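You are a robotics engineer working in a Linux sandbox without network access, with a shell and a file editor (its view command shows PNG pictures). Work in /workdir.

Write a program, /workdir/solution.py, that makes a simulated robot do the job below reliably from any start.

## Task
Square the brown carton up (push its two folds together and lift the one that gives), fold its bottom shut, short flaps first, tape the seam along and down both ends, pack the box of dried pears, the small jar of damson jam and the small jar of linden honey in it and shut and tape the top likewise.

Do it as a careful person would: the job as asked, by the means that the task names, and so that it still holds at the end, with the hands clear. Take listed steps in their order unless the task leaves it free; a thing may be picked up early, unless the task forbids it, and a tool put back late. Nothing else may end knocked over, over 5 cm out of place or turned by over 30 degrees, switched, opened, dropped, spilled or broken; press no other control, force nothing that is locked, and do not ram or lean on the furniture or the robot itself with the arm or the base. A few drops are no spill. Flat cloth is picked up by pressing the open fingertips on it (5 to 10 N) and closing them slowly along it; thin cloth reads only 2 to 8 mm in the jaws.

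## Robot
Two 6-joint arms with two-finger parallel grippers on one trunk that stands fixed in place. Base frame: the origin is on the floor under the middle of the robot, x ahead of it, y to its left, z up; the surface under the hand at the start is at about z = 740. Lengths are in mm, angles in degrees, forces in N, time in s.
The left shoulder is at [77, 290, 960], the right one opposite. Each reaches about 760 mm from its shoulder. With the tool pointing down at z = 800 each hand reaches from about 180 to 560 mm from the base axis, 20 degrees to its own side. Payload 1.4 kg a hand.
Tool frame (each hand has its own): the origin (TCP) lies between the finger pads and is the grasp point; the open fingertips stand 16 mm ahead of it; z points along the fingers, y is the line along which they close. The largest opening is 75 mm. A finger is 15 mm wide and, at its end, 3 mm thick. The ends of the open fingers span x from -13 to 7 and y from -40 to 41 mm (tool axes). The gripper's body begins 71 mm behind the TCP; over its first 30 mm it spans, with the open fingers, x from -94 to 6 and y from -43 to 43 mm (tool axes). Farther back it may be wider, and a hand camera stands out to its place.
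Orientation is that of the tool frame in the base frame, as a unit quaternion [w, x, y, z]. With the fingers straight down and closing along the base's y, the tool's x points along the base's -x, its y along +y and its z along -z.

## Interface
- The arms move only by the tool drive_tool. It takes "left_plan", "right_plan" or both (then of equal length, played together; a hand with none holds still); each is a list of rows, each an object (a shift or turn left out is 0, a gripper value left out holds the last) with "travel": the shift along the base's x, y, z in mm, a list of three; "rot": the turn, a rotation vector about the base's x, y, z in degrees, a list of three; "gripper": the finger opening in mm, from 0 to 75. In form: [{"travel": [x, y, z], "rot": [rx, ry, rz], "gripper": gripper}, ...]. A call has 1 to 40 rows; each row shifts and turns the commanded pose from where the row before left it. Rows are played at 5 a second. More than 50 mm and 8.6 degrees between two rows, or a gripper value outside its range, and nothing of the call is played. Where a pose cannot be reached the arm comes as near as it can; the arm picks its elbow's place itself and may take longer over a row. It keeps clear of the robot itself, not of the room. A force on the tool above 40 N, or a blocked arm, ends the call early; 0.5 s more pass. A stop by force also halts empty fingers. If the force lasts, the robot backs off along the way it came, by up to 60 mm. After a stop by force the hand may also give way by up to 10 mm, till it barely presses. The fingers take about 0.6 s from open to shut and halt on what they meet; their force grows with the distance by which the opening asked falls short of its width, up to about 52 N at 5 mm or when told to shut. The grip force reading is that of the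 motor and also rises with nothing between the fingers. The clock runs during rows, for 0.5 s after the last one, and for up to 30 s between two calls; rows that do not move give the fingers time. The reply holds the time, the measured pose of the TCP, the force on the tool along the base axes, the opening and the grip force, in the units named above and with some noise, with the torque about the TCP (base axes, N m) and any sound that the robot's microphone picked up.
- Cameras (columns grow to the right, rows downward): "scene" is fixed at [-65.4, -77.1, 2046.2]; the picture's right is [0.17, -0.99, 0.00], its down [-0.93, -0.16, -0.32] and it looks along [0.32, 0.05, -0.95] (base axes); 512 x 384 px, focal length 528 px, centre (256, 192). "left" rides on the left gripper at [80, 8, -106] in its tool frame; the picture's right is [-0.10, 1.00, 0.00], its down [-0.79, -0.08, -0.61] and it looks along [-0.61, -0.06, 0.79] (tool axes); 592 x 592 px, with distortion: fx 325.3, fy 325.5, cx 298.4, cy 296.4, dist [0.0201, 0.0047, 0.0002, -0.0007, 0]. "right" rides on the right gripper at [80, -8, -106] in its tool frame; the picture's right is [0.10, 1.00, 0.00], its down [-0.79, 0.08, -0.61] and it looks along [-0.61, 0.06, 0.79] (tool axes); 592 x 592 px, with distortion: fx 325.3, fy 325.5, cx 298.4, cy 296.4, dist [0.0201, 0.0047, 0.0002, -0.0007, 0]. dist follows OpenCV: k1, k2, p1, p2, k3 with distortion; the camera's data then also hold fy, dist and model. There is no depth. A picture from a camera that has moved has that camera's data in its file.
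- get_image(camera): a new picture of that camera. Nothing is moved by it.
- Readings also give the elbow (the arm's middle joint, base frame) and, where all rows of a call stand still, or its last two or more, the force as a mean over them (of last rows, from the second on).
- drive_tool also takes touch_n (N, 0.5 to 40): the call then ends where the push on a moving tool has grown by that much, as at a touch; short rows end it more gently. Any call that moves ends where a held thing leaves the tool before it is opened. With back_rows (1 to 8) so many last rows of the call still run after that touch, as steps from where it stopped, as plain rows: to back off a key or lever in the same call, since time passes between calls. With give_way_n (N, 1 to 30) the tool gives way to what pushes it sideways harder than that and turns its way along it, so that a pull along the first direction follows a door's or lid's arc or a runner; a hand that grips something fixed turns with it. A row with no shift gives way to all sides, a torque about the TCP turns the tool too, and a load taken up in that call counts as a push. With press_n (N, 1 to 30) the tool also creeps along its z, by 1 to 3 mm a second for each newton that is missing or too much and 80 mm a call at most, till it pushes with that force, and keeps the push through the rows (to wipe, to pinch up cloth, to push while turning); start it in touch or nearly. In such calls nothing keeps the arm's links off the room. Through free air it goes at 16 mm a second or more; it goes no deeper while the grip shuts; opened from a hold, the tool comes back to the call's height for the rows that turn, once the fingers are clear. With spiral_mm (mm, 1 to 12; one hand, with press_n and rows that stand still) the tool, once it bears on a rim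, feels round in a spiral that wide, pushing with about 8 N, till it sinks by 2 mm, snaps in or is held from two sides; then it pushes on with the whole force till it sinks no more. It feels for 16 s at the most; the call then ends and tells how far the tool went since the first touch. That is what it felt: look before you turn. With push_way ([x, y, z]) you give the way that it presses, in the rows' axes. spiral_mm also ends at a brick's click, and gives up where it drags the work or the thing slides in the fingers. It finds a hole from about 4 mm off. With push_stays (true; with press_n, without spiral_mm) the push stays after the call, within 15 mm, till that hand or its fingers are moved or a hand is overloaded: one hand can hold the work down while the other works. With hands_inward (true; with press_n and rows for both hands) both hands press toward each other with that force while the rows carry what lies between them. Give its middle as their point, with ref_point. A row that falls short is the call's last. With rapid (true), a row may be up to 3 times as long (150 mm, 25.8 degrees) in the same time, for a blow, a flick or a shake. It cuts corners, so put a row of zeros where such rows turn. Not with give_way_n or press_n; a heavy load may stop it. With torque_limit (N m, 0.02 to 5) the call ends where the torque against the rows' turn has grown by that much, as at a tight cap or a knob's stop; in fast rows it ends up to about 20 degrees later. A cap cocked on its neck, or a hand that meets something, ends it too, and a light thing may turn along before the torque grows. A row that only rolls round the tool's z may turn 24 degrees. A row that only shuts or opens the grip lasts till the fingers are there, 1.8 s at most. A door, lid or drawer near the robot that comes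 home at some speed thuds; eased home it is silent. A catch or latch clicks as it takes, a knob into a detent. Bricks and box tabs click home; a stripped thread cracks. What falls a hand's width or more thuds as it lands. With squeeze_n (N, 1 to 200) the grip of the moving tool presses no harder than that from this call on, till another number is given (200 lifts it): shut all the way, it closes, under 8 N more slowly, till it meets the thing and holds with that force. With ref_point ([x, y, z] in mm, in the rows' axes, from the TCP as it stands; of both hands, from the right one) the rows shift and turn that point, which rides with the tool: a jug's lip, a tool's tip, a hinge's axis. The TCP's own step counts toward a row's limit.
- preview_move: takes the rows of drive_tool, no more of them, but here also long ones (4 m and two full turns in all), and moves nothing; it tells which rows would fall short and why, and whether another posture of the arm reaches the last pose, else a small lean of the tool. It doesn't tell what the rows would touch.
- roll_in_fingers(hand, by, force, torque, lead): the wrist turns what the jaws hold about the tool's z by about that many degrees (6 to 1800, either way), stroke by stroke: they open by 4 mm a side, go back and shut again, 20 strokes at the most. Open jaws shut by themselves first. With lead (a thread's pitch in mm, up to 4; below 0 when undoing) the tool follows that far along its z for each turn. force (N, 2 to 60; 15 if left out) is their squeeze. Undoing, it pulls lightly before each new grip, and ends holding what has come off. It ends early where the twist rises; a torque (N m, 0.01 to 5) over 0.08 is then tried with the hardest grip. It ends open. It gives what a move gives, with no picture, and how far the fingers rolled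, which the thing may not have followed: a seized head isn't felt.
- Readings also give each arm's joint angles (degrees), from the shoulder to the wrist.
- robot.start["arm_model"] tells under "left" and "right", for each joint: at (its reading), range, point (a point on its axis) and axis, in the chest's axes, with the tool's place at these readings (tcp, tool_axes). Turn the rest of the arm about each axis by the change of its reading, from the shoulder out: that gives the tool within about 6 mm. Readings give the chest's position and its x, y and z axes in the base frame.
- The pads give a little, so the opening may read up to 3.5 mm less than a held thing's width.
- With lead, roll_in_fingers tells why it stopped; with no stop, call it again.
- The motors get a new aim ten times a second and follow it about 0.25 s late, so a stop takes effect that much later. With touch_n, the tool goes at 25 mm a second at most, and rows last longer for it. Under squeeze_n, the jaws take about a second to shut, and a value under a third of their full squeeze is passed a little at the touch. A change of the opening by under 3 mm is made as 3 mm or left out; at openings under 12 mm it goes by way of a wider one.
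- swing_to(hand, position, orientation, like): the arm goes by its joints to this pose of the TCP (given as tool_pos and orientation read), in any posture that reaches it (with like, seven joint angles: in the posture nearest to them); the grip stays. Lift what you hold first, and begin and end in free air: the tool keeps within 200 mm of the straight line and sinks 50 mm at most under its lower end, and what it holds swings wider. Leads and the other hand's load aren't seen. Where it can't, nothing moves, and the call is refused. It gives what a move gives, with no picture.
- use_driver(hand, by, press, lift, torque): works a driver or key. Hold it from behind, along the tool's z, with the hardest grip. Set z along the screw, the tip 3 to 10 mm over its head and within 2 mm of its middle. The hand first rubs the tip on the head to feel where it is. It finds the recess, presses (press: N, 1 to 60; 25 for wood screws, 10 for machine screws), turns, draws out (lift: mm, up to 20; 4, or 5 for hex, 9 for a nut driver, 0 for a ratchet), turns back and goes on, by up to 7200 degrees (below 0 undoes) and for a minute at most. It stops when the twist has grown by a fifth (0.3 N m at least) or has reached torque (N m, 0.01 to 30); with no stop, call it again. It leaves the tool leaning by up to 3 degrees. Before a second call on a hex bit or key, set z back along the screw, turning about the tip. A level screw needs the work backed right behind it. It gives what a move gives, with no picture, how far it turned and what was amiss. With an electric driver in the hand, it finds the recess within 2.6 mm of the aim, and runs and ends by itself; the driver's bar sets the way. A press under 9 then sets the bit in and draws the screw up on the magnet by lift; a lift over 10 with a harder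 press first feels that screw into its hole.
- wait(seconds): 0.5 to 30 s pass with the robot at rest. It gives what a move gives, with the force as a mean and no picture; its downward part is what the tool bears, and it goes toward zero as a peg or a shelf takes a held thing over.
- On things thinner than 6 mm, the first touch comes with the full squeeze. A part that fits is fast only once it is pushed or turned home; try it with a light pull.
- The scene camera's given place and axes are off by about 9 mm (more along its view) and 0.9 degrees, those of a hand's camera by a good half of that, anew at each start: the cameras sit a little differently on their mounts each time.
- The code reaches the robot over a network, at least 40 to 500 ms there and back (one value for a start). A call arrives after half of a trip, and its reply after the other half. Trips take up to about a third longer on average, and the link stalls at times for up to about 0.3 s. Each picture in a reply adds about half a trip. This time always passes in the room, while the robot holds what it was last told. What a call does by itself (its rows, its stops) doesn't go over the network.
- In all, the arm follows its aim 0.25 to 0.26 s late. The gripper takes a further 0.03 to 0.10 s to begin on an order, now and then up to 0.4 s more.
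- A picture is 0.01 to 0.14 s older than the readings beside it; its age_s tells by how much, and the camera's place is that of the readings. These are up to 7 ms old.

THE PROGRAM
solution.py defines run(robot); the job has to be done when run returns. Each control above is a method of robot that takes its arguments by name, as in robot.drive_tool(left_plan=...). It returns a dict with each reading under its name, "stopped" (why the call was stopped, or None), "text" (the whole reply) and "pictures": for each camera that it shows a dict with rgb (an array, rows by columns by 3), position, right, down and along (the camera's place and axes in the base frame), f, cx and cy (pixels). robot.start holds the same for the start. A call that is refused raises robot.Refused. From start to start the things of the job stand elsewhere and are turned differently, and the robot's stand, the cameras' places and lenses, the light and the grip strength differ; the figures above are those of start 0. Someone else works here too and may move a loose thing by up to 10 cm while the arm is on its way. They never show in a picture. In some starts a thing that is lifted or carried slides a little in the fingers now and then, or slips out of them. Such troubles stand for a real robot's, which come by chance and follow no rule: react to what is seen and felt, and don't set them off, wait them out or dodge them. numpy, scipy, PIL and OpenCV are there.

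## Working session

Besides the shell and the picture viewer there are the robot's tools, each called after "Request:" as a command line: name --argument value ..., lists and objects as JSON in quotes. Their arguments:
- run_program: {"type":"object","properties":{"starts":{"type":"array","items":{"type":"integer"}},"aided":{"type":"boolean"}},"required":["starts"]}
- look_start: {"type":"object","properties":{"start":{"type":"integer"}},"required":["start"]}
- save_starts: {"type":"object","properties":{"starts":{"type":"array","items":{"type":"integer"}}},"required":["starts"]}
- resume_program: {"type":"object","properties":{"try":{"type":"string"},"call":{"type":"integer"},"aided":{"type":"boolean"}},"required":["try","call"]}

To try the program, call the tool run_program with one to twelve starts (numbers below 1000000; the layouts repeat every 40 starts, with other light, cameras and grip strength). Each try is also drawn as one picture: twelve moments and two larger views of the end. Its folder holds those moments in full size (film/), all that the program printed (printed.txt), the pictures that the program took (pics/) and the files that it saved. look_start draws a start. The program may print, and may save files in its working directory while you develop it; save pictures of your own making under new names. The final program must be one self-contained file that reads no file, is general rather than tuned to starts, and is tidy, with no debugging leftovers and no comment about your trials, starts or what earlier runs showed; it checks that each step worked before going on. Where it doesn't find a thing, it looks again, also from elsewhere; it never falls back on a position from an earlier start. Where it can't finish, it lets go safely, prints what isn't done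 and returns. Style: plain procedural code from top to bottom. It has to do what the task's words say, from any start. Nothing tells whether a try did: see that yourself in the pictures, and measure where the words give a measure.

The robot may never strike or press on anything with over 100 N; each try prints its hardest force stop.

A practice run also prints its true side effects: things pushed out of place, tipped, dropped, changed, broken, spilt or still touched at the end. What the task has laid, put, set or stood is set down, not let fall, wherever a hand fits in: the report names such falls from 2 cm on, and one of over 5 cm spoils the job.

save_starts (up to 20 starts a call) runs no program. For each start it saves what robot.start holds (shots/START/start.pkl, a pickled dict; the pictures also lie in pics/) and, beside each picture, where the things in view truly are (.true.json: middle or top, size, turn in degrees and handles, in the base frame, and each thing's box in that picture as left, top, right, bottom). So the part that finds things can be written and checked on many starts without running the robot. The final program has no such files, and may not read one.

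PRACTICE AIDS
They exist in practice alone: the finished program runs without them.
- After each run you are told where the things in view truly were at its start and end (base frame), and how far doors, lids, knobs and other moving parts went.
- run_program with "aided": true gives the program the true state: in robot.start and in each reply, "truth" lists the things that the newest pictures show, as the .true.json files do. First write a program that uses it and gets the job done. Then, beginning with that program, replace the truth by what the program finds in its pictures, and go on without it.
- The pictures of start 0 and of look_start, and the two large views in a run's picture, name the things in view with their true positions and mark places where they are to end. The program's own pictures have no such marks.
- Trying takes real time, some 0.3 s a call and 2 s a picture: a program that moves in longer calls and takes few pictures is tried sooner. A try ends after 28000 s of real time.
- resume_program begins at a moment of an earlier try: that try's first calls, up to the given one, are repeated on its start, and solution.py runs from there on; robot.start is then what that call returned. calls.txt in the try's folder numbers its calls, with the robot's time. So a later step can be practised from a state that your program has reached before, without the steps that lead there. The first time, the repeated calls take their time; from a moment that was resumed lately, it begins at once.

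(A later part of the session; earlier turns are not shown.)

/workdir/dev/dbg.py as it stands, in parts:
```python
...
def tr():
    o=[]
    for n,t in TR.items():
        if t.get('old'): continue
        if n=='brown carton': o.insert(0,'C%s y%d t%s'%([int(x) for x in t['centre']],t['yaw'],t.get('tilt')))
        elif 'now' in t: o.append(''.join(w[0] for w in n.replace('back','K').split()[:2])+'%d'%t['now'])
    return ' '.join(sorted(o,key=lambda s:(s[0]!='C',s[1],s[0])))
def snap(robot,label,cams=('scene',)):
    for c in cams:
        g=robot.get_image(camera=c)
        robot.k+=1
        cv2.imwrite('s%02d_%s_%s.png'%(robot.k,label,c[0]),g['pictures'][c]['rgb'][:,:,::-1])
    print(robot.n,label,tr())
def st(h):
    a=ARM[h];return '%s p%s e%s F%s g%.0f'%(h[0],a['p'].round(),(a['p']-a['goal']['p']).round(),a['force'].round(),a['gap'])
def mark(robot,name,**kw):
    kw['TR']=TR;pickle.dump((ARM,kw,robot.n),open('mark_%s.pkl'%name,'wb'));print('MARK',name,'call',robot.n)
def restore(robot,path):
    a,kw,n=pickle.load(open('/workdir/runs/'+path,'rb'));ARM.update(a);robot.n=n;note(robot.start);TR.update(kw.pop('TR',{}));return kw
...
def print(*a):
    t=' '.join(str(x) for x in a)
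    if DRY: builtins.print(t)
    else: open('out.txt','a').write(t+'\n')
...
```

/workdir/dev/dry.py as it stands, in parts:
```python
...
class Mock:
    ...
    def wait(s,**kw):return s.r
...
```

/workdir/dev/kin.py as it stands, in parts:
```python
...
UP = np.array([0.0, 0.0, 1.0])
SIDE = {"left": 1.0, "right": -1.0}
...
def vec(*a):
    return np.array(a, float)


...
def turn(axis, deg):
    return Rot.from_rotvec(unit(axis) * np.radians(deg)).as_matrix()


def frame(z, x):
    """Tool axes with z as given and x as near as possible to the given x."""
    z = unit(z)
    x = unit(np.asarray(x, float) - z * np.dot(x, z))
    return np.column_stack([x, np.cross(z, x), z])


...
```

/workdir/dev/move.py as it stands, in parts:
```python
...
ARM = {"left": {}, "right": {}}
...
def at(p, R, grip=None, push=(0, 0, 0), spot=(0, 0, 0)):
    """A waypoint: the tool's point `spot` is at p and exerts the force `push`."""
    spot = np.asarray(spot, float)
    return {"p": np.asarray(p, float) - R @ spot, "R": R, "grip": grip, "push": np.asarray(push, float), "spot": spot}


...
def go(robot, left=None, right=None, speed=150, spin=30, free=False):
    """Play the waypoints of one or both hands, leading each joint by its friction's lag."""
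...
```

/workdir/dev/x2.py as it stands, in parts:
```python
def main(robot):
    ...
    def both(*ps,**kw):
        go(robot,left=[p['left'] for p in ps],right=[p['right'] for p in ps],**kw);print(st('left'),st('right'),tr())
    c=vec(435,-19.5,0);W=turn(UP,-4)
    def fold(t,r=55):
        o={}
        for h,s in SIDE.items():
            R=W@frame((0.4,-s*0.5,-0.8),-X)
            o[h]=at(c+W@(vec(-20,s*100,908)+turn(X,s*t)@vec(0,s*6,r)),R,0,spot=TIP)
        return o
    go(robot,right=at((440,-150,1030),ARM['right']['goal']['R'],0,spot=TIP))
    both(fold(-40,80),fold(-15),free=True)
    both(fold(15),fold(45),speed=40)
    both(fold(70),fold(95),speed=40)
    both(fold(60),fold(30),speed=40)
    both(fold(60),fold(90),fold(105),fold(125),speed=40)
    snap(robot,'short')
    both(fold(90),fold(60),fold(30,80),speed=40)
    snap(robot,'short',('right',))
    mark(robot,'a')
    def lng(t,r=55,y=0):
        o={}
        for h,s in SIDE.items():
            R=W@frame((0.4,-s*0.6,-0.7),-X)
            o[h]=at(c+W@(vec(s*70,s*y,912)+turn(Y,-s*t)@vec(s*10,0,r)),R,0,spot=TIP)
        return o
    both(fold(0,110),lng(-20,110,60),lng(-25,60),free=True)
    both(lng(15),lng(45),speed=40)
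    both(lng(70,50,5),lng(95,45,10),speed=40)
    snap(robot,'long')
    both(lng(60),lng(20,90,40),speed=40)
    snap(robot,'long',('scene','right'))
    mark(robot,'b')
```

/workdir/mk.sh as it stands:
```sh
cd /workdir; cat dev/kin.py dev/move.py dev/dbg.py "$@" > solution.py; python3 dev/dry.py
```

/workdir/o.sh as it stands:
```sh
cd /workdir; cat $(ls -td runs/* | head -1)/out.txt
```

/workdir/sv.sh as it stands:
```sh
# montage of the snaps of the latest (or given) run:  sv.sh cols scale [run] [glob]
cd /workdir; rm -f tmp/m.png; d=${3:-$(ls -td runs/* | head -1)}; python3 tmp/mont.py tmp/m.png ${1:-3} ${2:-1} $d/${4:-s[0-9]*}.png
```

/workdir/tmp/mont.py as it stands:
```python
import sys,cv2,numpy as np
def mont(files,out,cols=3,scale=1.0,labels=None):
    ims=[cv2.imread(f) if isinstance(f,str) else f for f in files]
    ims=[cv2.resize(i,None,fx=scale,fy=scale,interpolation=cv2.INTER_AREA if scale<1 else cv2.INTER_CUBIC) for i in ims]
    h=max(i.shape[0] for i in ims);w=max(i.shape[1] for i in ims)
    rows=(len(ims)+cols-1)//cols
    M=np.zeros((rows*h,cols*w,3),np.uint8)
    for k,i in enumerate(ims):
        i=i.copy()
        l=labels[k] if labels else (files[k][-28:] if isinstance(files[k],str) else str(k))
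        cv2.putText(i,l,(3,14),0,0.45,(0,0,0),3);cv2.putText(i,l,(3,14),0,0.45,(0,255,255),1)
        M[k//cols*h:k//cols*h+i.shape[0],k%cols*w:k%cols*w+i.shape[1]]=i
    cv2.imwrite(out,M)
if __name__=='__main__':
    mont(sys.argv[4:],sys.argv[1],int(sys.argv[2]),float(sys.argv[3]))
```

Request:
resume_program --try "022_start1" --call 102 --aided true

```text
start 1: the program ran to its end; ended at 232 s after 16 calls; force stops 0; side effects: none; picture: runs/023_start1/film.png
truly, at the start (base frame, mm): brown carton middle [446.0, -31.0, 742.0], turned -75.0 degrees; box of dried pears middle [648.0, 197.0, 770.0], turned -98.0 degrees; brown carton inside top [403.0, -43.0, 813.0], turned -75.0 degrees; small jar of damson jam middle [620.0, 29.0, 776.0], turned 70.0 degrees; small jar of linden honey middle [533.0, 219.0, 776.0], turned -125.0 degrees; brown carton front bottom flap middle [363.0, -54.0, 742.0], turned to 0.0 degrees (shut 90.0, open 0.0); brown carton left bottom flap middle [359.0, -24.0, 748.0], turned to 0.0 degrees (shut 90.0, open 0.0); brown carton back bottom flap middle [399.0, -189.0, 751.0], turned to 0.0 degrees (shut 90.0, open 0.0); brown carton left wall middle [438.0, -2.0, 748.0], turned to 2.0 degrees (shut 90.0, open 0.0); brown carton right bottom flap middle [411.0, -217.0, 744.0], turned to -0.0 degrees (shut 90.0, open 0.0); brown carton back wall middle [482.0, -167.0, 751.0], turned to 178.0 degrees (shut 90.0, open 0.0); brown carton right wall middle [490.0, -196.0, 744.0], turned to 2.0 degrees (shut 90.0, open 0.0); brown carton left top flap middle [518.0, 19.0, 748.0], turned to 0.0 degrees (shut 90.0, open 0.0); brown carton front top flap middle [529.0, -9.0, 742.0], turned to 0.0 degrees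 (shut 90.0, open 0.0); brown carton back top flap middle [566.0, -144.0, 751.0], turned to 0.0 degrees (shut 90.0, open 0.0); brown carton right top flap middle [570.0, -174.0, 744.0], turned to -0.0 degrees (shut 90.0, open 0.0)
truly, at the end (base frame, mm): brown carton middle [402.0, -22.0, 861.0], turned -83.0 degrees; box of dried pears middle [648.0, 197.0, 770.0], turned -98.0 degrees; small jar of damson jam middle [620.0, 29.0, 776.0], turned 70.0 degrees; small jar of linden honey middle [543.0, 214.0, 776.0], turned -122.0 degrees; brown carton front bottom flap middle [403.0, -22.0, 948.0], turned to 1.5 degrees (shut 90.0, open 0.0); brown carton left bottom flap middle [464.0, 59.0, 928.0], turned to 56.2 degrees (shut 90.0, open 0.0); brown carton back bottom flap middle [544.0, -4.0, 948.0], turned to 0.8 degrees (shut 90.0, open 0.0); brown carton right bottom flap middle [483.0, -84.0, 928.0], turned to 56.1 degrees (shut 90.0, open 0.0); brown carton left wall middle [460.0, 88.0, 861.0], turned to 89.8 degrees (shut 90.0, open 0.0); brown carton back wall middle [545.0, -4.0, 861.0], turned to 90.2 degrees (shut 90.0, open 0.0); brown carton right wall middle [487.0, -114.0, 861.0], turned to 89.8 degrees (shut 90.0, open 0.0); brown carton front top flap middle [402.0, -22.0, 775.0], turned to -1.3 degrees (shut 90.0, open 0.0); brown carton left top flap middle [461.0, 87.0, 779.0], turned to 1.2 degrees (shut 90.0, open 0.0); brown carton back top flap middle [544.0, -4.0, 775.0], turned to 1.1 degrees (shut 90.0, open 0.0); brown carton right top flap middle [487.0, -114.0, 779.0], turned to 0.0 degrees (shut 90.0, open 0.0)
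truly, parts that move: brown carton front bottom flap turns from 90 (shut) to 0 (open) degrees: 0 at the start, -1.5 to 5.1 on the way, 1.5 at the end; brown carton left bottom flap turns from 90 (shut) to 0 (open) degrees: 0 at the start, 0 to 105.4 on the way, 56.2 at the end; brown carton back bottom flap turns from 90 (shut) to 0 (open) degrees: 0 at the start, -11.5 to 6.9 on the way, 0.8 at the end; brown carton left wall turns from 90 (shut) to 0 (open) degrees: 2 at the start, 2 to 89.9 on the way, 89.8 at the end; brown carton right bottom flap turns from 90 (shut) to 0 (open) degrees: -0 at the start, -0 to 105.3 on the way, 56.1 at the end; brown carton back wall turns from 90 (shut) to 0 (open) degrees: 178 at the start, 90.1 to 178 on the way, 90.2 at the end; brown carton right wall turns from 90 (shut) to 0 (open) degrees: 2 at the start, 2 to 89.9 on the way, 89.8 at the end; brown carton left top flap turns from 90 (shut) to 0 (open) degrees: 0 at the start, 0 to 1.2 on the way, 1.2 at the end
```

```bash
cd /workdir && ./o.sh; ./sv.sh 5 0.6
```

```text
l p[417. 111. 971.] e[-1.  1. -1.] F[-0. -1.  2.] g0 r p[ 400. -148.  970.] e[ 0. -3. -2.] F[ 0. -0.  1.] g0 C[364, -8, 861] y-94 t90 Kb1 fb0 lb0 rb0 Kt0 ft1 lt1 rt0 Kw95 lw84 rw84
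l p[421.  76. 959.] e[ 7. 21. -5.] F[-2.  7.  4.] g0 r p[ 405. -108.  958.] e[  1. -17.  -6.] F[-4. -7.  2.] g0 C[366, -11, 861] y-93 t90 Kb0 fb0 lb23 rb29 Kt1 ft0 lt1 rt0 Kw95 lw84 rw84
l p[428.  44. 930.] e[16.  9.  8.] F[0. 3. 5.] g0 r p[414. -77. 929.] e[ 9. -7.  7.] F[-0. -3.  4.] g0 C[373, -13, 861] y-94 t90 Kb-1 fb-1 lb82 rb82 Kt4 ft-1 lt1 rt0 Kw92 lw87 rw87
l p[419.  69. 967.] e[ 4.  1. -4.] F[-0. -1. -2.] g0 r p[ 405. -102.  969.] e[ 2.  1. -2.] F[-0.  1. -2.] g0 C[368, -13, 861] y-94 t90 Kb-1 fb-1 lb41 rb41 Kt1 ft1 lt1 rt0 Kw94 lw85 rw85
l p[424.  35. 907.] e[11. -7. 13.] F[-1. -0.  4.] g0 r p[415. -69. 905.] e[10.  8. 11.] F[-1.  0.  4.] g0 C[371, -13, 861] y-94 t90 Kb-1 fb-1 lb105 rb105 Kt2 ft0 lt1 rt0 Kw92 lw87 rw87
110 short C[371, -13, 861] y-94 t90 Kb-1 fb-1 lb105 rb105 Kt2 ft0 lt1 rt0 Kw92 lw87 rw87
l p[417.  56. 990.] e[ 3.  1. -3.] F[ 0. -1. -3.] g0 r p[405. -88. 990.] e[ 1.  2. -3.] F[-0.  1. -2.] g0 C[368, -13, 861] y-94 t90 Kb-1 fb-1 lb56 rb56 Kt1 ft1 lt1 rt0 Kw92 lw87 rw87
112 short C[368, -13, 861] y-94 t90 Kb-1 fb-1 lb56 rb56 Kt1 ft1 lt1 rt0 Kw92 lw87 rw87
MARK a call 112
l p[530. -15. 979.] e[-4.  1.  6.] F[ 1. -1.  2.] g0 r p[321. -23. 970.] e[-3. -2. -3.] F[ 1. -0.  2.] g0 C[368, -13, 861] y-94 t90 Kb0 fb-1 lb56 rb56 Kt1 ft1 lt1 rt0 Kw92 lw87 rw87
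l p[518.   3. 987.] e[51. 15. 18.] F[11. -0.  1.] g0 r p[364. -15. 975.] e[-26.  11.   6.] F[-12.  -4.   3.] g0 C[374, -5, 861] y-91 t90 Kb5 fb5 lb56 rb56 Kt1 ft0 lt1 rt0 Kw90 lw89 rw89
l p[530.   8. 985.] e[75.  9. 56.] F[12.  1.  8.] g0 r p[380. -13. 972.] e[-23.  24.  42.] F[-13.  -6.  16.] g0 C[391, -3, 860] y-89 t90 Kb5 fb5 lb56 rb56 Kt8 ft-11 lt1 rt0 Kw90 lw89 rw89
116 long C[391, -3, 860] y-89 t90 Kb5 fb5 lb56 rb56 Kt8 ft-11 lt1 rt0 Kw90 lw89 rw89
l p[ 487.   29. 1014.] e[6. 2. 3.] F[-4.  1. -2.] g0 r p[ 380.  -61. 1014.] e[3. 4. 3.] F[-1.  1. -3.] g0 C[402, -22, 861] y-83 t90 Kb0 fb1 lb56 rb56 Kt1 ft-1 lt1 rt0 Kw90 lw89 rw89
119 long C[402, -22, 861] y-83 t90 Kb0 fb1 lb56 rb56 Kt1 ft-1 lt1 rt0 Kw90 lw89 rw89
MARK b call 119
```

View /workdir/tmp/m.png

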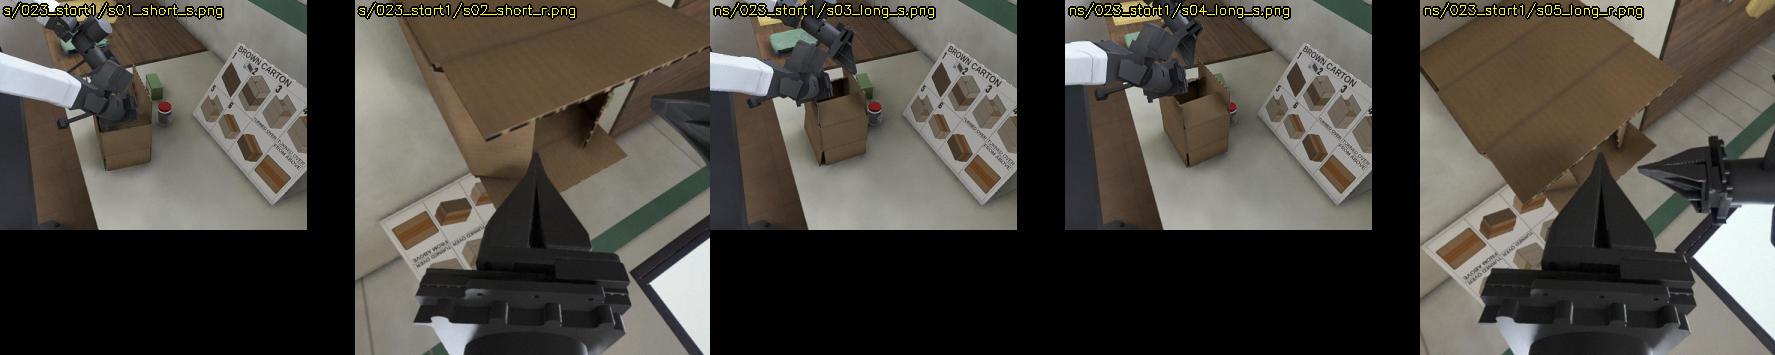

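```bash
cd /workdir; python3 - <<'E'
s=open('dev/x2.py').read()
a=s.index("    go(robot,right=at((440,-150");
s=s[:a].replace('022_start1','023_start1')+'''    both(fold(60),fold(90),fold(105),fold(125),speed=40)
    robot.wait(seconds=20);print(tr())
    both(fold(90),fold(60),fold(30,80),speed=40)
    robot.wait(seconds=10);print(tr())
    both(fold(60),fold(90),fold(105),fold(125),speed=40)
    robot.wait(seconds=30);robot.wait(seconds=30);print(tr())
    both(fold(90),fold(60),fold(30,80),speed=40)
    robot.wait(seconds=10);print(tr())
    mark(robot,'a')
    both(fold(60),fold(90),fold(105),fold(125),fold(140,65),speed=40)
    both(fold(155,70),speed=40)
    both(fold(125),fold(90),fold(60),fold(30,80),speed=40)
    mark(robot,'b')
'''
open('dev/x2.py','w').write(s)
E
./mk.sh dev/x2.py
```

```text
dry left [24. 11. 95.  7. 71. 33.] [ 28.  23. 116.  38.  74.  37.] t=25
dry right [ 21.   4. 104.   3.  74.  37.] [ 25.  17. 125.  35.  77.  41.] t=25
```

Request:
resume_program --try "023_start1" --call 111 --aided true

```text
start 1: the program ran to its end; ended at 350 s after 12 calls; force stops 0; side effects: none; picture: runs/024_start1/film.png
truly, at the start (base frame, mm): brown carton middle [446.0, -31.0, 742.0], turned -75.0 degrees; box of dried pears middle [648.0, 197.0, 770.0], turned -98.0 degrees; brown carton inside top [403.0, -43.0, 813.0], turned -75.0 degrees; small jar of damson jam middle [620.0, 29.0, 776.0], turned 70.0 degrees; small jar of linden honey middle [533.0, 219.0, 776.0], turned -125.0 degrees; brown carton front bottom flap middle [363.0, -54.0, 742.0], turned to 0.0 degrees (shut 90.0, open 0.0); brown carton left bottom flap middle [359.0, -24.0, 748.0], turned to 0.0 degrees (shut 90.0, open 0.0); brown carton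 back bottom flap middle [399.0, -189.0, 751.0], turned to 0.0 degrees (shut 90.0, open 0.0); brown carton left wall middle [438.0, -2.0, 748.0], turned to 2.0 degrees (shut 90.0, open 0.0); brown carton right bottom flap middle [411.0, -217.0, 744.0], turned to -0.0 degrees (shut 90.0, open 0.0); brown carton back wall middle [482.0, -167.0, 751.0], turned to 178.0 degrees (shut 90.0, open 0.0); brown carton right wall middle [490.0, -196.0, 744.0], turned to 2.0 degrees (shut 90.0, open 0.0); brown carton left top flap middle [518.0, 19.0, 748.0], turned to 0.0 degrees (shut 90.0, open 0.0); brown carton front top flap middle [529.0, -9.0, 742.0], turned to 0.0 degrees (shut 90.0, open 0.0); brown carton back top flap middle [566.0, -144.0, 751.0], turned to 0.0 degrees (shut 90.0, open 0.0); brown carton right top flap middle [570.0, -174.0, 744.0], turned to -0.0 degrees (shut 90.0, open 0.0)
truly, at the end (base frame, mm): brown carton middle [369.0, -13.0, 861.0], turned -95.0 degrees; box of dried pears middle [648.0, 197.0, 770.0], turned -98.0 degrees; brown carton inside top [440.0, -19.0, 906.0], turned -95.0 degrees; small jar of damson jam middle [620.0, 29.0, 776.0], turned 70.0 degrees; small jar of linden honey middle [543.0, 214.0, 776.0], turned -122.0 degrees; brown carton left bottom flap middle [444.0, 46.0, 919.0], turned to 72.3 degrees (shut 90.0, open 0.0); brown carton right bottom flap middle [436.0, -90.0, 920.0], turned to 71.1 degrees (shut 90.0, open 0.0); brown carton front bottom flap middle [368.0, -13.0, 948.0], turned to -1.4 degrees (shut 90.0, open 0.0); brown carton back bottom flap middle [512.0, -31.0, 948.0], turned to -1.4 degrees (shut 90.0, open 0.0); brown carton left wall middle [448.0, 79.0, 861.0], turned to 87.2 degrees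 (shut 90.0, open 0.0); brown carton right wall middle [432.0, -124.0, 861.0], turned to 87.2 degrees (shut 90.0, open 0.0); brown carton back wall middle [511.0, -31.0, 861.0], turned to 92.8 degrees (shut 90.0, open 0.0); brown carton left top flap middle [448.0, 79.0, 779.0], turned to 1.2 degrees (shut 90.0, open 0.0); brown carton right top flap middle [432.0, -124.0, 779.0], turned to 0.0 degrees (shut 90.0, open 0.0); brown carton front top flap middle [369.0, -13.0, 775.0], turned to 0.1 degrees (shut 90.0, open 0.0); brown carton back top flap middle [510.0, -31.0, 775.0], turned to 1.5 degrees (shut 90.0, open 0.0)
truly, parts that move: brown carton front bottom flap turns from 90 (shut) to 0 (open) degrees: 0 at the start, -1.5 to 0.9 on the way, -1.4 at the end; brown carton left bottom flap turns from 90 (shut) to 0 (open) degrees: 0 at the start, 0 to 124.4 on the way, 72.3 at the end; brown carton back bottom flap turns from 90 (shut) to 0 (open) degrees: 0 at the start, -1.5 to 1.5 on the way, -1.4 at the end; brown carton left wall turns from 90 (shut) to 0 (open) degrees: 2 at the start, 2 to 87.3 on the way, 87.2 at the end; brown carton right bottom flap turns from 90 (shut) to 0 (open) degrees: -0 at the start, -0 to 122.7 on the way, 71.1 at the end; brown carton back wall turns from 90 (shut) to 0 (open) degrees: 178 at the start, 92.7 to 178 on the way, 92.8 at the end; brown carton right wall turns from 90 (shut) to 0 (open) degrees: 2 at the start, 2 to 87.3 on the way, 87.2 at the end; brown carton left top flap turns from 90 (shut) to 0 (open) degrees: 0 at the start, 0 to 1.2 on the way, 1.2 at the end
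```

```bash
cd /workdir && ./o.sh
```

```text
l p[421.  36. 906.] e[ 8. -5. 12.] F[-0. -0.  4.] g0 r p[412. -70. 904.] e[ 8.  7. 10.] F[-0.  0.  3.] g0 C[370, -13, 861] y-94 t90 Kb-1 fb-1 lb106 rb107 Kt2 ft0 lt1 rt0 Kw92 lw87 rw87
C[370, -13, 861] y-94 t90 Kb-1 fb-1 lb108 rb108 Kt2 ft0 lt1 rt0 Kw92 lw87 rw87
l p[417.  56. 990.] e[ 3.  1. -2.] F[-0. -1. -2.] g0 r p[405. -88. 992.] e[ 1.  2. -1.] F[-1.  0. -2.] g0 C[369, -13, 861] y-95 t90 Kb-1 fb-1 lb64 rb64 Kt1 ft0 lt1 rt0 Kw92 lw87 rw87
C[369, -13, 861] y-95 t90 Kb-1 fb-1 lb64 rb64 Kt1 ft0 lt1 rt0 Kw92 lw87 rw87
l p[421.  37. 905.] e[ 8. -4. 11.] F[ 0. -1.  3.] g0 r p[410. -70. 903.] e[6. 7. 9.] F[-0.  1.  3.] g0 C[369, -13, 861] y-95 t90 Kb-1 fb-1 lb108 rb108 Kt1 ft0 lt1 rt0 Kw92 lw87 rw87
C[369, -13, 861] y-95 t90 Kb-1 fb-1 lb112 rb111 Kt1 ft0 lt1 rt0 Kw92 lw87 rw87
l p[417.  57. 990.] e[ 3.  2. -3.] F[-0.  0. -3.] g0 r p[405. -88. 992.] e[ 1.  3. -1.] F[-0.  1. -2.] g0 C[368, -13, 861] y-95 t90 Kb-1 fb-1 lb67 rb66 Kt1 ft0 lt1 rt0 Kw92 lw87 rw87
C[368, -13, 861] y-95 t90 Kb-1 fb-1 lb67 rb66 Kt1 ft0 lt1 rt0 Kw92 lw87 rw87
MARK a call 121
l p[421.  38. 886.] e[ 7. -5. 11.] F[ 0. -0.  3.] g0 r p[410. -69. 883.] e[ 5. 10.  9.] F[0. 1. 4.] g0 C[369, -13, 861] y-95 t90 Kb-1 fb-1 lb124 rb122 Kt1 ft0 lt1 rt0 Kw92 lw87 rw87
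l p[424.  39. 884.] e[ 11. -16.  25.] F[-2. -2.  8.] g0 r p[414. -69. 882.] e[10. 21. 23.] F[-1.  3.  7.] g0 C[372, -13, 861] y-95 t90 Kb-1 fb-1 lb123 rb121 Kt4 ft-2 lt1 rt0 Kw92 lw87 rw87
l p[418.  57. 991.] e[ 4.  2. -2.] F[-0. -0. -1.] g0 r p[405. -87. 991.] e[ 2.  3. -2.] F[-0.  0. -2.] g0 C[369, -13, 861] y-95 t90 Kb-1 fb-1 lb72 rb71 Kt1 ft0 lt1 rt0 Kw92 lw87 rw87
MARK b call 124
```

```bash
cd /workdir; cat > dev/x2.py <<'E'
def main(robot):
    k=restore(robot,'024_start1/mark_b.pkl')
    c=vec(440,-22,0);W=turn(UP,-4.5)
    def mv(**kw):
        go(robot,**kw);print(st('left'),st('right'),tr())
    P=lambda x,y,z:c+W@vec(x,y,z)
    L=W@frame((0.36,0,-0.93),-X);R=W@frame((0.25,0.65,-0.7),-X)
    hold=lambda f=0:at(P(-30,0,900),L,75,spot=TIP,push=(f,0,-7))
    def lng(t,r=58,f=0,y=-65):
        n=turn(Y,-t)@X
        return at(P(70,y,912)+W@turn(Y,-t)@vec(10,0,r),R,0,spot=TIP,push=-f*n)
    mv(left=[at(P(-30,20,965),L,75,spot=TIP),at(P(-30,0,945),L,75,spot=TIP)],right=[at(P(-10,-140,990),R,spot=TIP),at(P(90,-140,990),R,spot=TIP),lng(-15)],free=True)
    mv(left=hold(),speed=40)
    snap(robot,'hold',('left',))
    for t in (10,25,45,65,90):
        mv(left=hold(5*np.cos(np.radians(t))),right=lng(t,58-max(0,t-45)/3,5),speed=30)
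    snap(robot,'long',('scene',))
    robot.wait(seconds=6)
    mark(robot,'a')
    mv(left=at(P(-45,0,960),L,75,spot=TIP),speed=40)
    mv(right=[lng(60,50),lng(30)],speed=40)
    snap(robot,'rel',('scene','left'))
    mark(robot,'b')
E
./mk.sh dev/x2.py
```

```text
dry left [28. 16. 56. 43. 78. 32.] [ 46.  40.  90.  71. 107.  39.] t=17
dry right [ 0.  4. 66. 28. 50. 19.] [ 18.  37. 104.  56.  70.  34.] t=17
```

Request:
resume_program --try "024_start1" --call 123 --aided true

```text
start 1: the program ran to its end; ended at 380 s after 14 calls; force stops 0; side effects: none; picture: runs/025_start1/film.png
truly, at the start (base frame, mm): brown carton middle [446.0, -31.0, 742.0], turned -75.0 degrees; box of dried pears middle [648.0, 197.0, 770.0], turned -98.0 degrees; brown carton inside top [403.0, -43.0, 813.0], turned -75.0 degrees; small jar of damson jam middle [620.0, 29.0, 776.0], turned 70.0 degrees; small jar of linden honey middle [533.0, 219.0, 776.0], turned -125.0 degrees; brown carton front bottom flap middle [363.0, -54.0, 742.0], turned to 0.0 degrees (shut 90.0, open 0.0); brown carton left bottom flap middle [359.0, -24.0, 748.0], turned to 0.0 degrees (shut 90.0, open 0.0); brown carton back bottom flap middle [399.0, -189.0, 751.0], turned to 0.0 degrees (shut 90.0, open 0.0); brown carton left wall middle [438.0, -2.0, 748.0], turned to 2.0 degrees (shut 90.0, open 0.0); brown carton right bottom flap middle [411.0, -217.0, 744.0], turned to -0.0 degrees (shut 90.0, open 0.0); brown carton back wall middle [482.0, -167.0, 751.0], turned to 178.0 degrees (shut 90.0, open 0.0); brown carton right wall middle [490.0, -196.0, 744.0], turned to 2.0 degrees (shut 90.0, open 0.0); brown carton left top flap middle [518.0, 19.0, 748.0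], turned to 0.0 degrees (shut 90.0, open 0.0); brown carton front top flap middle [529.0, -9.0, 742.0], turned to 0.0 degrees (shut 90.0, open 0.0); brown carton back top flap middle [566.0, -144.0, 751.0], turned to 0.0 degrees (shut 90.0, open 0.0); brown carton right top flap middle [570.0, -174.0, 744.0], turned to -0.0 degrees (shut 90.0, open 0.0)
truly, at the end (base frame, mm): brown carton middle [334.0, 13.0, 861.0], turned -115.0 degrees; box of dried pears middle [648.0, 197.0, 770.0], turned -98.0 degrees; brown carton inside top [399.0, -18.0, 906.0], turned -115.0 degrees; small jar of damson jam middle [620.0, 29.0, 776.0], turned 70.0 degrees; small jar of linden honey middle [543.0, 214.0, 776.0], turned -122.0 degrees; brown carton back bottom flap middle [464.0, -45.0, 948.0], turned to 1.2 degrees (shut 90.0, open 0.0); brown carton front bottom flap middle [333.0, 14.0, 948.0], turned to -1.4 degrees (shut 90.0, open 0.0); brown carton right bottom flap middle [369.0, -77.0, 920.0], turned to 71.1 degrees (shut 90.0, open 0.0); brown carton left bottom flap middle [429.0, 45.0, 919.0], turned to 72.3 degrees (shut 90.0, open 0.0); brown carton back wall middle [465.0, -46.0, 861.0], turned to 88.8 degrees (shut 90.0, open 0.0); brown carton right wall middle [356.0, -108.0, 861.0], turned to 91.2 degrees (shut 90.0, open 0.0); brown carton left wall middle [443.0, 76.0, 861.0], turned to 91.2 degrees (shut 90.0, open 0.0); brown carton back top flap middle [465.0, -46.0, 775.0], turned to -1.0 degrees (shut 90.0, open 0.0); brown carton right top flap middle [356.0, -108.0, 779.0], turned to 0.0 degrees (shut 90.0, open 0.0); brown carton left top flap middle [443.0, 75.0, 779.0], turned to 1.2 degrees (shut 90.0, open 0.0); carton leaflet middle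 [840.0, -185.0, 873.0], turned -86.0 degrees
truly, parts that move: brown carton front bottom flap turns from 90 (shut) to 0 (open) degrees: 0 at the start, -2.2 to 0 on the way, -1.4 at the end; brown carton left bottom flap turns from 90 (shut) to 0 (open) degrees: 0 at the start, 0 to 124.4 on the way, 72.3 at the end; brown carton back bottom flap turns from 90 (shut) to 0 (open) degrees: 0 at the start, -1.5 to 5.9 on the way, 1.2 at the end; brown carton left wall turns from 90 (shut) to 0 (open) degrees: 2 at the start, 2 to 92.6 on the way, 91.2 at the end; brown carton right bottom flap turns from 90 (shut) to 0 (open) degrees: -0 at the start, -0 to 122.7 on the way, 71.1 at the end; brown carton back wall turns from 90 (shut) to 0 (open) degrees: 178 at the start, 87.4 to 178 on the way, 88.8 at the end; brown carton right wall turns from 90 (shut) to 0 (open) degrees: 2 at the start, 2 to 92.6 on the way, 91.2 at the end; brown carton left top flap turns from 90 (shut) to 0 (open) degrees: 0 at the start, 0 to 1.2 on the way, 1.2 at the end
```

```bash
cd /workdir && ./o.sh; ./sv.sh 4 0.7
```

```text
l p[407. -18. 963.] e[3. 1. 3.] F[-3.  3. -1.] g75 r p[ 520. -101.  977.] e[-4.  3.  1.] F[ 1. -0.  2.] g0 C[369, -13, 861] y-95 t90 Kb-1 fb-1 lb72 rb71 Kt1 ft0 lt1 rt0 Kw92 lw87 rw87
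l p[402. -15. 915.] e[-3.  5. -0.] F[ 2. -2. 11.] g75 r p[ 523. -101.  977.] e[-2.  4.  1.] F[ 1. -0.  2.] g0 C[368, -13, 861] y-95 t90 Kb-1 fb-2 lb100 rb101 Kt1 ft0 lt1 rt0 Kw92 lw87 rw87
127 hold C[368, -13, 861] y-95 t90 Kb-1 fb-2 lb100 rb101 Kt1 ft0 lt1 rt0 Kw92 lw87 rw87
l p[415. -16. 914.] e[11.  3. -1.] F[-1.  0.  3.] g75 r p[ 491. -104.  971.] e[ -8.  -2. -11.] F[ 7. -1.  2.] g0 C[360, -10, 861] y-102 t90 Kb5 fb-1 lb101 rb102 Kt0 ft0 lt1 rt0 Kw89 lw90 rw90
l p[418. -17. 913.] e[13.  2. -2.] F[-1.  0.  3.] g75 r p[ 472. -105.  964.] e[-13.  -4. -16.] F[ 6. -1.  1.] g0 C[351, -3, 861] y-109 t90 Kb5 fb-1 lb101 rb102 Kt0 ft1 lt1 rt0 Kw87 lw92 rw92
l p[417. -17. 913.] e[13.  2. -2.] F[-2.  1.  3.] g75 r p[ 463. -106.  963.] e[-3. -6. -9.] F[ 7. -1.  4.] g0 C[347, 0, 861] y-111 t90 Kb5 fb-1 lb101 rb102 Kt0 ft2 lt1 rt0 Kw87 lw92 rw92
l p[413. -16. 912.] e[ 8.  4. -3.] F[-0.  1.  3.] g75 r p[ 455. -108.  936.] e[ -3.  -8. -18.] F[ 7. -1.  4.] g0 C[341, 9, 861] y-114 t90 Kb2 fb-1 lb102 rb103 Kt-1 ft2 lt1 rt0 Kw87 lw92 rw92
l p[408. -16. 911.] e[ 4.  3. -4.] F[-2.  2.  4.] g75 r p[ 457. -110.  914.] e[  0. -10. -20.] F[ 1. -0.  2.] g0 C[340, 10, 861] y-115 t90 Kb1 fb-1 lb102 rb104 Kt-1 ft2 lt1 rt0 Kw87 lw92 rw92
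133 long C[340, 10, 861] y-115 t90 Kb1 fb-1 lb102 rb104 Kt-1 ft2 lt1 rt0 Kw87 lw92 rw92
MARK a call 134
l p[391. -16. 968.] e[ 1.  3. -7.] F[-0. -0. -2.] g75 r p[ 455. -108.  908.] e[ -2.  -9. -25.] F[ 1. -1.  1.] g0 C[334, 13, 861] y-115 t90 Kb1 fb-1 lb72 rb71 Kt-1 ft2 lt1 rt0 Kw88 lw91 rw91
l p[389. -14. 969.] e[-0.  4. -6.] F[ 0.  0. -3.] g75 r p[ 483. -101.  974.] e[ 3. -1. -4.] F[-4.  0. -2.] g0 C[334, 13, 861] y-115 t90 Kb1 fb-1 lb72 rb71 Kt-1 ft2 lt1 rt0 Kw88 lw91 rw91
138 rel C[334, 13, 861] y-115 t90 Kb1 fb-1 lb72 rb71 Kt-1 rt0 Kw88 lw91 rw91
MARK b call 138
```

View /workdir/tmp/m.png

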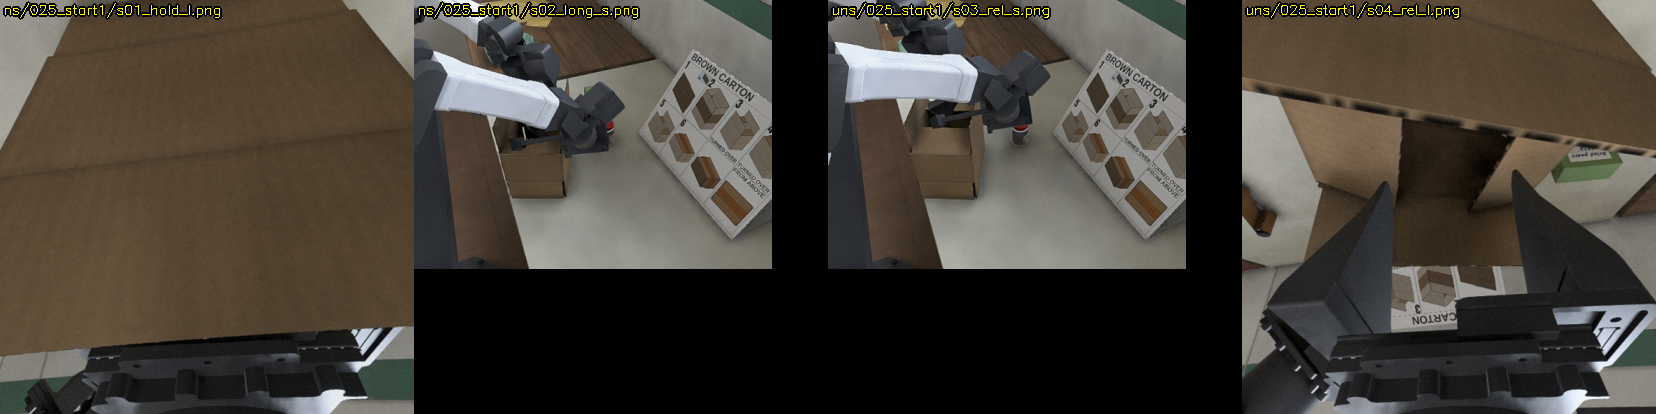

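```bash
cd /workdir; python3 - <<'E'
s=open('dev/x2.py').read()
a=s.index("    mv(left=[at(P(-30,20,965)")
s=s[:a]+'''    def spread(t,r=52,f=0,y=0):
        o={}
        for h,s in SIDE.items():
            Q=W@frame((0.35,-s*0.6,-0.7),-X)
            o[h]=at(P(s*70,s*y,912)+W@turn(Y,s*t)@vec(-s*8,0,r),Q,0,spot=TIP,push=s*f*turn(Y,s*t)@X)
        return o
    mv(**spread(-12,100,0,20));mv(**spread(-20),free=True)
    for t in (5,20,35,50): mv(**spread(t,52,4),speed=30)
    mv(**spread(-20),speed=60);mv(**spread(-12,100,0,40))
    mark(robot,'p')
    mv(right=at(P(-10,-140,1000),R,spot=TIP))
'''+s[a:].replace("lng(-15)","lng(-40)").replace("P(90,-140,990)","P(110,-140,990)").replace("(10,25,45,65,90)","(-10,10,25,45,65,90)").replace("hold(5*","hold(1.5*").replace("/3,5)","/3,3)")
open('dev/x2.py','w').write(s)
E
./mk.sh dev/x2.py
```

```text
dry left [21. 19. 50. 32. 60. 31.] [ 46.  50.  87.  71. 104.  40.] t=31
dry right [-0. -5. 57. 18. 49. 18.] [ 35.  41. 126.  61.  75.  52.] t=31
```

Request:
resume_program --try "024_start1" --call 123 --aided true

```text
start 1: the program ran to its end; ended at 397 s after 24 calls; force stops 0; side effects: none; picture: runs/026_start1/film.png
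truly, at the start (base frame, mm): brown carton middle [446.0, -31.0, 742.0], turned -75.0 degrees; box of dried pears middle [648.0, 197.0, 770.0], turned -98.0 degrees; brown carton inside top [403.0, -43.0, 813.0], turned -75.0 degrees; small jar of damson jam middle [620.0, 29.0, 776.0], turned 70.0 degrees; small jar of linden honey middle [533.0, 219.0, 776.0], turned -125.0 degrees; brown carton front bottom flap middle [363.0, -54.0, 742.0], turned to 0.0 degrees (shut 90.0, open 0.0); brown carton left bottom flap middle [359.0, -24.0, 748.0], turned to 0.0 degrees (shut 90.0, open 0.0); brown carton back bottom flap middle [399.0, -189.0, 751.0], turned to 0.0 degrees (shut 90.0, open 0.0); brown carton left wall middle [438.0, -2.0, 748.0], turned to 2.0 degrees (shut 90.0, open 0.0); brown carton right bottom flap middle [411.0, -217.0, 744.0], turned to -0.0 degrees (shut 90.0, open 0.0); brown carton back wall middle [482.0, -167.0, 751.0], turned to 178.0 degrees (shut 90.0, open 0.0); brown carton right wall middle [490.0, -196.0, 744.0], turned to 2.0 degrees (shut 90.0, open 0.0); brown carton left top flap middle [518.0, 19.0, 748.0], turned to 0.0 degrees (shut 90.0, open 0.0); brown carton front top flap middle [529.0, -9.0, 742.0], turned to 0.0 degrees (shut 90.0, open 0.0); brown carton back top flap middle [566.0, -144.0, 751.0], turned to 0.0 degrees (shut 90.0, open 0.0); brown carton right top flap middle [570.0, -174.0, 744.0], turned to -0.0 degrees (shut 90.0, open 0.0)
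truly, at the end (base frame, mm): brown carton middle [316.0, 0.0, 861.0], turned -127.0 degrees; box of dried pears middle [648.0, 197.0, 770.0], turned -98.0 degrees; brown carton inside top [373.0, -43.0, 906.0], turned -127.0 degrees; small jar of damson jam middle [620.0, 29.0, 776.0], turned 70.0 degrees; small jar of linden honey middle [543.0, 214.0, 776.0], turned -122.0 degrees; brown carton left bottom flap middle [411.0, 10.0, 919.0], turned to 72.3 degrees (shut 90.0, open 0.0); brown carton back bottom flap middle [427.0, -92.0, 948.0], turned to -1.4 degrees (shut 90.0, open 0.0); brown carton front bottom flap middle [315.0, 1.0, 948.0], turned to -1.3 degrees (shut 90.0, open 0.0); brown carton right bottom flap middle [331.0, -101.0, 920.0], turned to 70.9 degrees (shut 90.0, open 0.0); brown carton left wall middle [433.0, 36.0, 861.0], turned to 87.2 degrees (shut 90.0, open 0.0); brown carton back wall middle [427.0, -91.0, 861.0], turned to 92.8 degrees (shut 90.0, open 0.0); brown carton right wall middle [310.0, -127.0, 861.0], turned to 87.2 degrees (shut 90.0, open 0.0); brown carton left top flap middle [432.0, 35.0, 779.0], turned to 1.2 degrees (shut 90.0, open 0.0); brown carton back top flap middle [426.0, -91.0, 775.0], turned to 1.6 degrees (shut 90.0, open 0.0); brown carton right top flap middle [310.0, -127.0, 779.0], turned to 0.0 degrees (shut 90.0, open 0.0); carton leaflet middle [840.0, -185.0, 873.0], turned -86.0 degrees
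truly, parts that move: brown carton front bottom flap turns from 90 (shut) to 0 (open) degrees: 0 at the start, -1.6 to 0 on the way, -1.3 at the end; brown carton left bottom flap turns from 90 (shut) to 0 (open) degrees: 0 at the start, 0 to 113.1 on the way, 72.3 at the end; brown carton back bottom flap turns from 90 (shut) to 0 (open) degrees: 0 at the start, -4.1 to 0 on the way, -1.4 at the end; brown carton left wall turns from 90 (shut) to 0 (open) degrees: 2 at the start, 2 to 91.9 on the way, 87.2 at the end; brown carton right bottom flap turns from 90 (shut) to 0 (open) degrees: -0 at the start, -0 to 71.1 on the way, 70.9 at the end; brown carton back wall turns from 90 (shut) to 0 (open) degrees: 178 at the start, 88.1 to 178 on the way, 92.8 at the end; brown carton right wall turns from 90 (shut) to 0 (open) degrees: 2 at the start, 2 to 91.9 on the way, 87.2 at the end; brown carton left top flap turns from 90 (shut) to 0 (open) degrees: 0 at the start, 0 to 1.2 on the way, 1.2 at the end
```

```bash
cd /workdir && ./o.sh | sed 's/lt1 rt0//; s/ lw.*//'
```

```text
l p[ 483.    9. 1018.] e[ 5.  4. -1.] F[-5.  1. -2.] g0 r p[ 390.  -48. 1015.] e[-1. -0. -5.] F[ 1. -1. -1.] g0 C[369, -13, 861] y-95 t90 Kb-1 fb-1 lb72 rb71 ft0  Kw92
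l p[477. -12. 966.] e[-3.  4. -4.] F[ 0. -0.  1.] g0 r p[386. -28. 966.] e[-3. -0. -3.] F[ 2. -1.  2.] g0 C[367, -13, 861] y-95 t89 Kb-1 fb-1 lb72 rb71 ft0  Kw92
l p[517. -14. 980.] e[16.  3.  4.] F[-5.  2. -1.] g0 r p[360. -25. 976.] e[-7.  1.  0.] F[3. 2. 1.] g0 C[360, -10, 861] y-127 t90 Kb-1 fb-1 lb72 rb70 ft0  Kw88
l p[537. -13. 977.] e[22.  5.  2.] F[-6.  2. -2.] g0 r p[333. -27. 964.] e[-21.  -2. -11.] F[4. 2. 1.] g0 C[341, -2, 861] y-127 t90 Kb-1 fb-1 lb72 rb70 ft0  Kw91
l p[546. -11. 965.] e[18.  8. -6.] F[-6.  3. -1.] g0 r p[320. -27. 956.] e[-21.  -3. -15.] F[4. 2. 1.] g0 C[335, 2, 861] y-127 t87 Kb-1 fb-1 lb72 rb70 ft0  Kw91
l p[553. -10. 950.] e[ 14.  10. -13.] F[-6.  2. -2.] g0 r p[310. -30. 944.] e[-19.  -7. -19.] F[4. 0. 2.] g0 C[332, 5, 861] y-127 t86 Kb-1 fb-1 lb72 rb70 ft0  Kw91
l p[486. -14. 965.] e[ 7.  2. -4.] F[ 4. -1.  1.] g0 r p[387. -27. 966.] e[-2.  1. -4.] F[-5. -0. -0.] g0 C[311, 1, 862] y-127 t89 Kb-1 fb-1 lb72 rb70 ft0  Kw93
l p[ 491.   24. 1023.] e[11. -0.  3.] F[-0. -0. -1.] g0 r p[ 395.  -64. 1024.] e[6. 3. 5.] F[-1.  0. -2.] g0 C[314, 3, 861] y-127 t90 Kb-1 fb-1 lb72 rb70 ft0  Kw93
MARK p call 132
l p[ 487.   26. 1021.] e[7. 1. 2.] F[-1. -1. -1.] g0 r p[ 420. -173. 1007.] e[ 6. -2. -4.] F[-3. -0. -3.] g0 C[314, 3, 861] y-127 t90 Kb-1 fb-1 lb72 rb70 ft0  Kw93
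l p[408. -23. 961.] e[ 3. -3.  1.] F[-3.  4. -3.] g75 r p[ 541. -103.  961.] e[-4.  3. -0.] F[ 0. -0.  2.] g0 C[314, 3, 861] y-127 t90 Kb-1 fb-1 lb72 rb70 ft0  Kw93
l p[407. -20. 916.] e[ 3. -1.  1.] F[ 2. -2.  9.] g75 r p[ 545. -103.  962.] e[0. 3. 0.] F[-0.  0.  1.] g0 C[320, -3, 863] y-128 t91 Kb-4 fb-1 lb110 rb70 ft0  Kw92
136 hold C[320, -3, 863] y-128 t91 Kb-4 fb-1 lb112 rb70 ft0 rt0 Kw92 rw87
l p[410. -20. 916.] e[ 6. -0.  1.] F[-0. -0.  7.] g75 r p[ 520. -102.  975.] e[-0.  2. -4.] F[ 5. -0.  1.] g0 C[320, -3, 863] y-128 t91 Kb-4 fb-1 lb112 rb70 ft0 rt0 Kw92 rw87
l p[410. -19. 916.] e[ 6. -0.  1.] F[-1. -0.  6.] g75 r p[ 494. -103.  974.] e[-6. -1. -8.] F[ 5. -0.  0.] g0 C[320, -3, 863] y-128 t91 Kb-4 fb-1 lb112 rb70 ft0 rt0 Kw92 rw87
l p[410. -20. 915.] e[ 6. -1.  0.] F[ 1. -1.  7.] g75 r p[ 475. -102.  969.] e[-10.  -0. -11.] F[5. 0. 1.] g0 C[321, -4, 863] y-128 t91 Kb-4 fb-1 lb112 rb70 ft0 rt0 Kw92 rw87
l p[410. -20. 915.] e[ 5. -1.  0.] F[ 2. -2.  8.] g75 r p[ 458. -103.  956.] e[ -8.  -3. -15.] F[5. 0. 1.] g0 C[321, -4, 863] y-128 t91 Kb-4 fb-1 lb113 rb70 ft0 rt0 Kw92 rw87
l p[409. -21. 915.] e[ 4. -2.  0.] F[-0.  0.  6.] g75 r p[ 452. -104.  937.] e[ -6.  -5. -17.] F[ 4. -0.  1.] g0 C[321, -4, 863] y-128 t91 Kb-4 fb-1 lb113 rb70 ft0 rt0 Kw92 rw87
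l p[408. -21. 915.] e[ 4. -2. -0.] F[ 1. -1.  7.] g75 r p[ 457. -105.  920.] e[ -0.  -6. -13.] F[ 1. -2.  2.] g0 C[321, -4, 863] y-128 t91 Kb-4 fb-1 lb113 rb70 ft0 rt0 Kw92 rw87
143 long C[321, -4, 863] y-128 t91 Kb-4 fb-1 lb113 rb70 Kt5 ft0  Kw92 rw87
MARK a call 144
l p[392. -18. 971.] e[ 3. -0. -4.] F[ 1.  1. -2.] g75 r p[ 458. -104.  919.] e[  1.  -5. -14.] F[ 0. -2.  1.] g0 C[316, 0, 861] y-127 t90 Kb-1 fb-1 lb72 rb70 Kt1 ft0  Kw92 rw87
l p[391. -17. 971.] e[ 2.  1. -4.] F[ 1.  1. -2.] g75 r p[ 487. -103.  979.] e[ 8. -2.  0.] F[-5.  0. -0.] g0 C[316, 0, 861] y-127 t90 Kb-1 fb-1 lb72 rb70 Kt1 ft0  Kw92 rw87
148 rel C[316, 0, 861] y-127 t90 Kb-1 fb-1 lb72 rb70 Kt1 ft0  Kw92
MARK b call 148
```

```bash
cd /workdir; cat > dev/x2.py <<'E'
def main(robot):
    k=restore(robot,'024_start1/mark_b.pkl')
    c=vec(440,-22,0);W=turn(UP,-4.5)
    def mv(**kw):
        go(robot,**kw);print(st('left'),st('right'),tr())
    P=lambda x,y,z:c+W@vec(x,y,z)
    L=W@frame((0.35,-0.6,-0.7),-X)
    R=lambda t:W@turn(Y,-t)@frame((0,0.65,-0.76),-Y)
    mv(left=at(P(-20,60,950),L,0,spot=TIP),right=[at(P(0,-150,1000),ARM['right']['goal']['R'],spot=TIP),at(P(40,-120,985),R(15),55,spot=TIP),at(P(40,-90,950),R(15),55,spot=TIP)],free=True)
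    mv(left=at(P(-20,50,900),L,0,spot=TIP,push=-2*UP),right=[at(P(48,-60,930),R(15),spot=TIP),at(P(52,-58,903),R(15),spot=TIP,push=-3*UP)],speed=40)
    snap(robot,'in',('right',))
    for t,x,g in((25,60,30),(35,66,10),(50,68,0),(65,68,0),(75,68,0)):
        mv(right=at(P(x,-58,908+t/20),R(t),g,spot=TIP,push=-4*UP),speed=30,spin=15)
    snap(robot,'rolled',('right','scene'))
    robot.wait(seconds=4)
    mv(right=at(P(68,-58,910),R(45),g,spot=TIP,push=-7*UP),speed=30,spin=15)
    def lng(t,r=56,f=0,y=25):
        return at(P(-70,y,912)+W@turn(Y,t)@vec(-10,0,r),L,0,spot=TIP,push=f*turn(Y,t)@X)
    mv(left=[at(P(-20,70,1000),L,spot=TIP),at(P(-110,60,1000),L,spot=TIP),lng(-25)],free=True)
    for t in (10,30,60,90):
        mv(left=lng(t,f=4),right=at(P(68,-58,910),R(45),g,spot=TIP,push=(-4*np.cos(np.radians(t)),0,-7)),speed=30)
    robot.wait(seconds=4)
    snap(robot,'near',('scene',))
    mark(robot,'a')
    mv(right=[at(P(68,-58,912),R(45),14,spot=TIP),at(P(68,-58,912)-100*R(45)[:,2],R(45),14,spot=TIP)],speed=60)
    mv(left=[lng(60),lng(20,80)],speed=40)
    snap(robot,'rel',('scene',))
    mark(robot,'b')
E
./mk.sh dev/x2.py
```

```text
dry left [20. -7. 93. 15. 60. 31.] [ 32.  22. 119.  38.  69.  44.] t=34
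dry right [  5. -11.  90. -62.  55. -82.] [ 27.  27. 145.  49.  81.  33.] t=34
```

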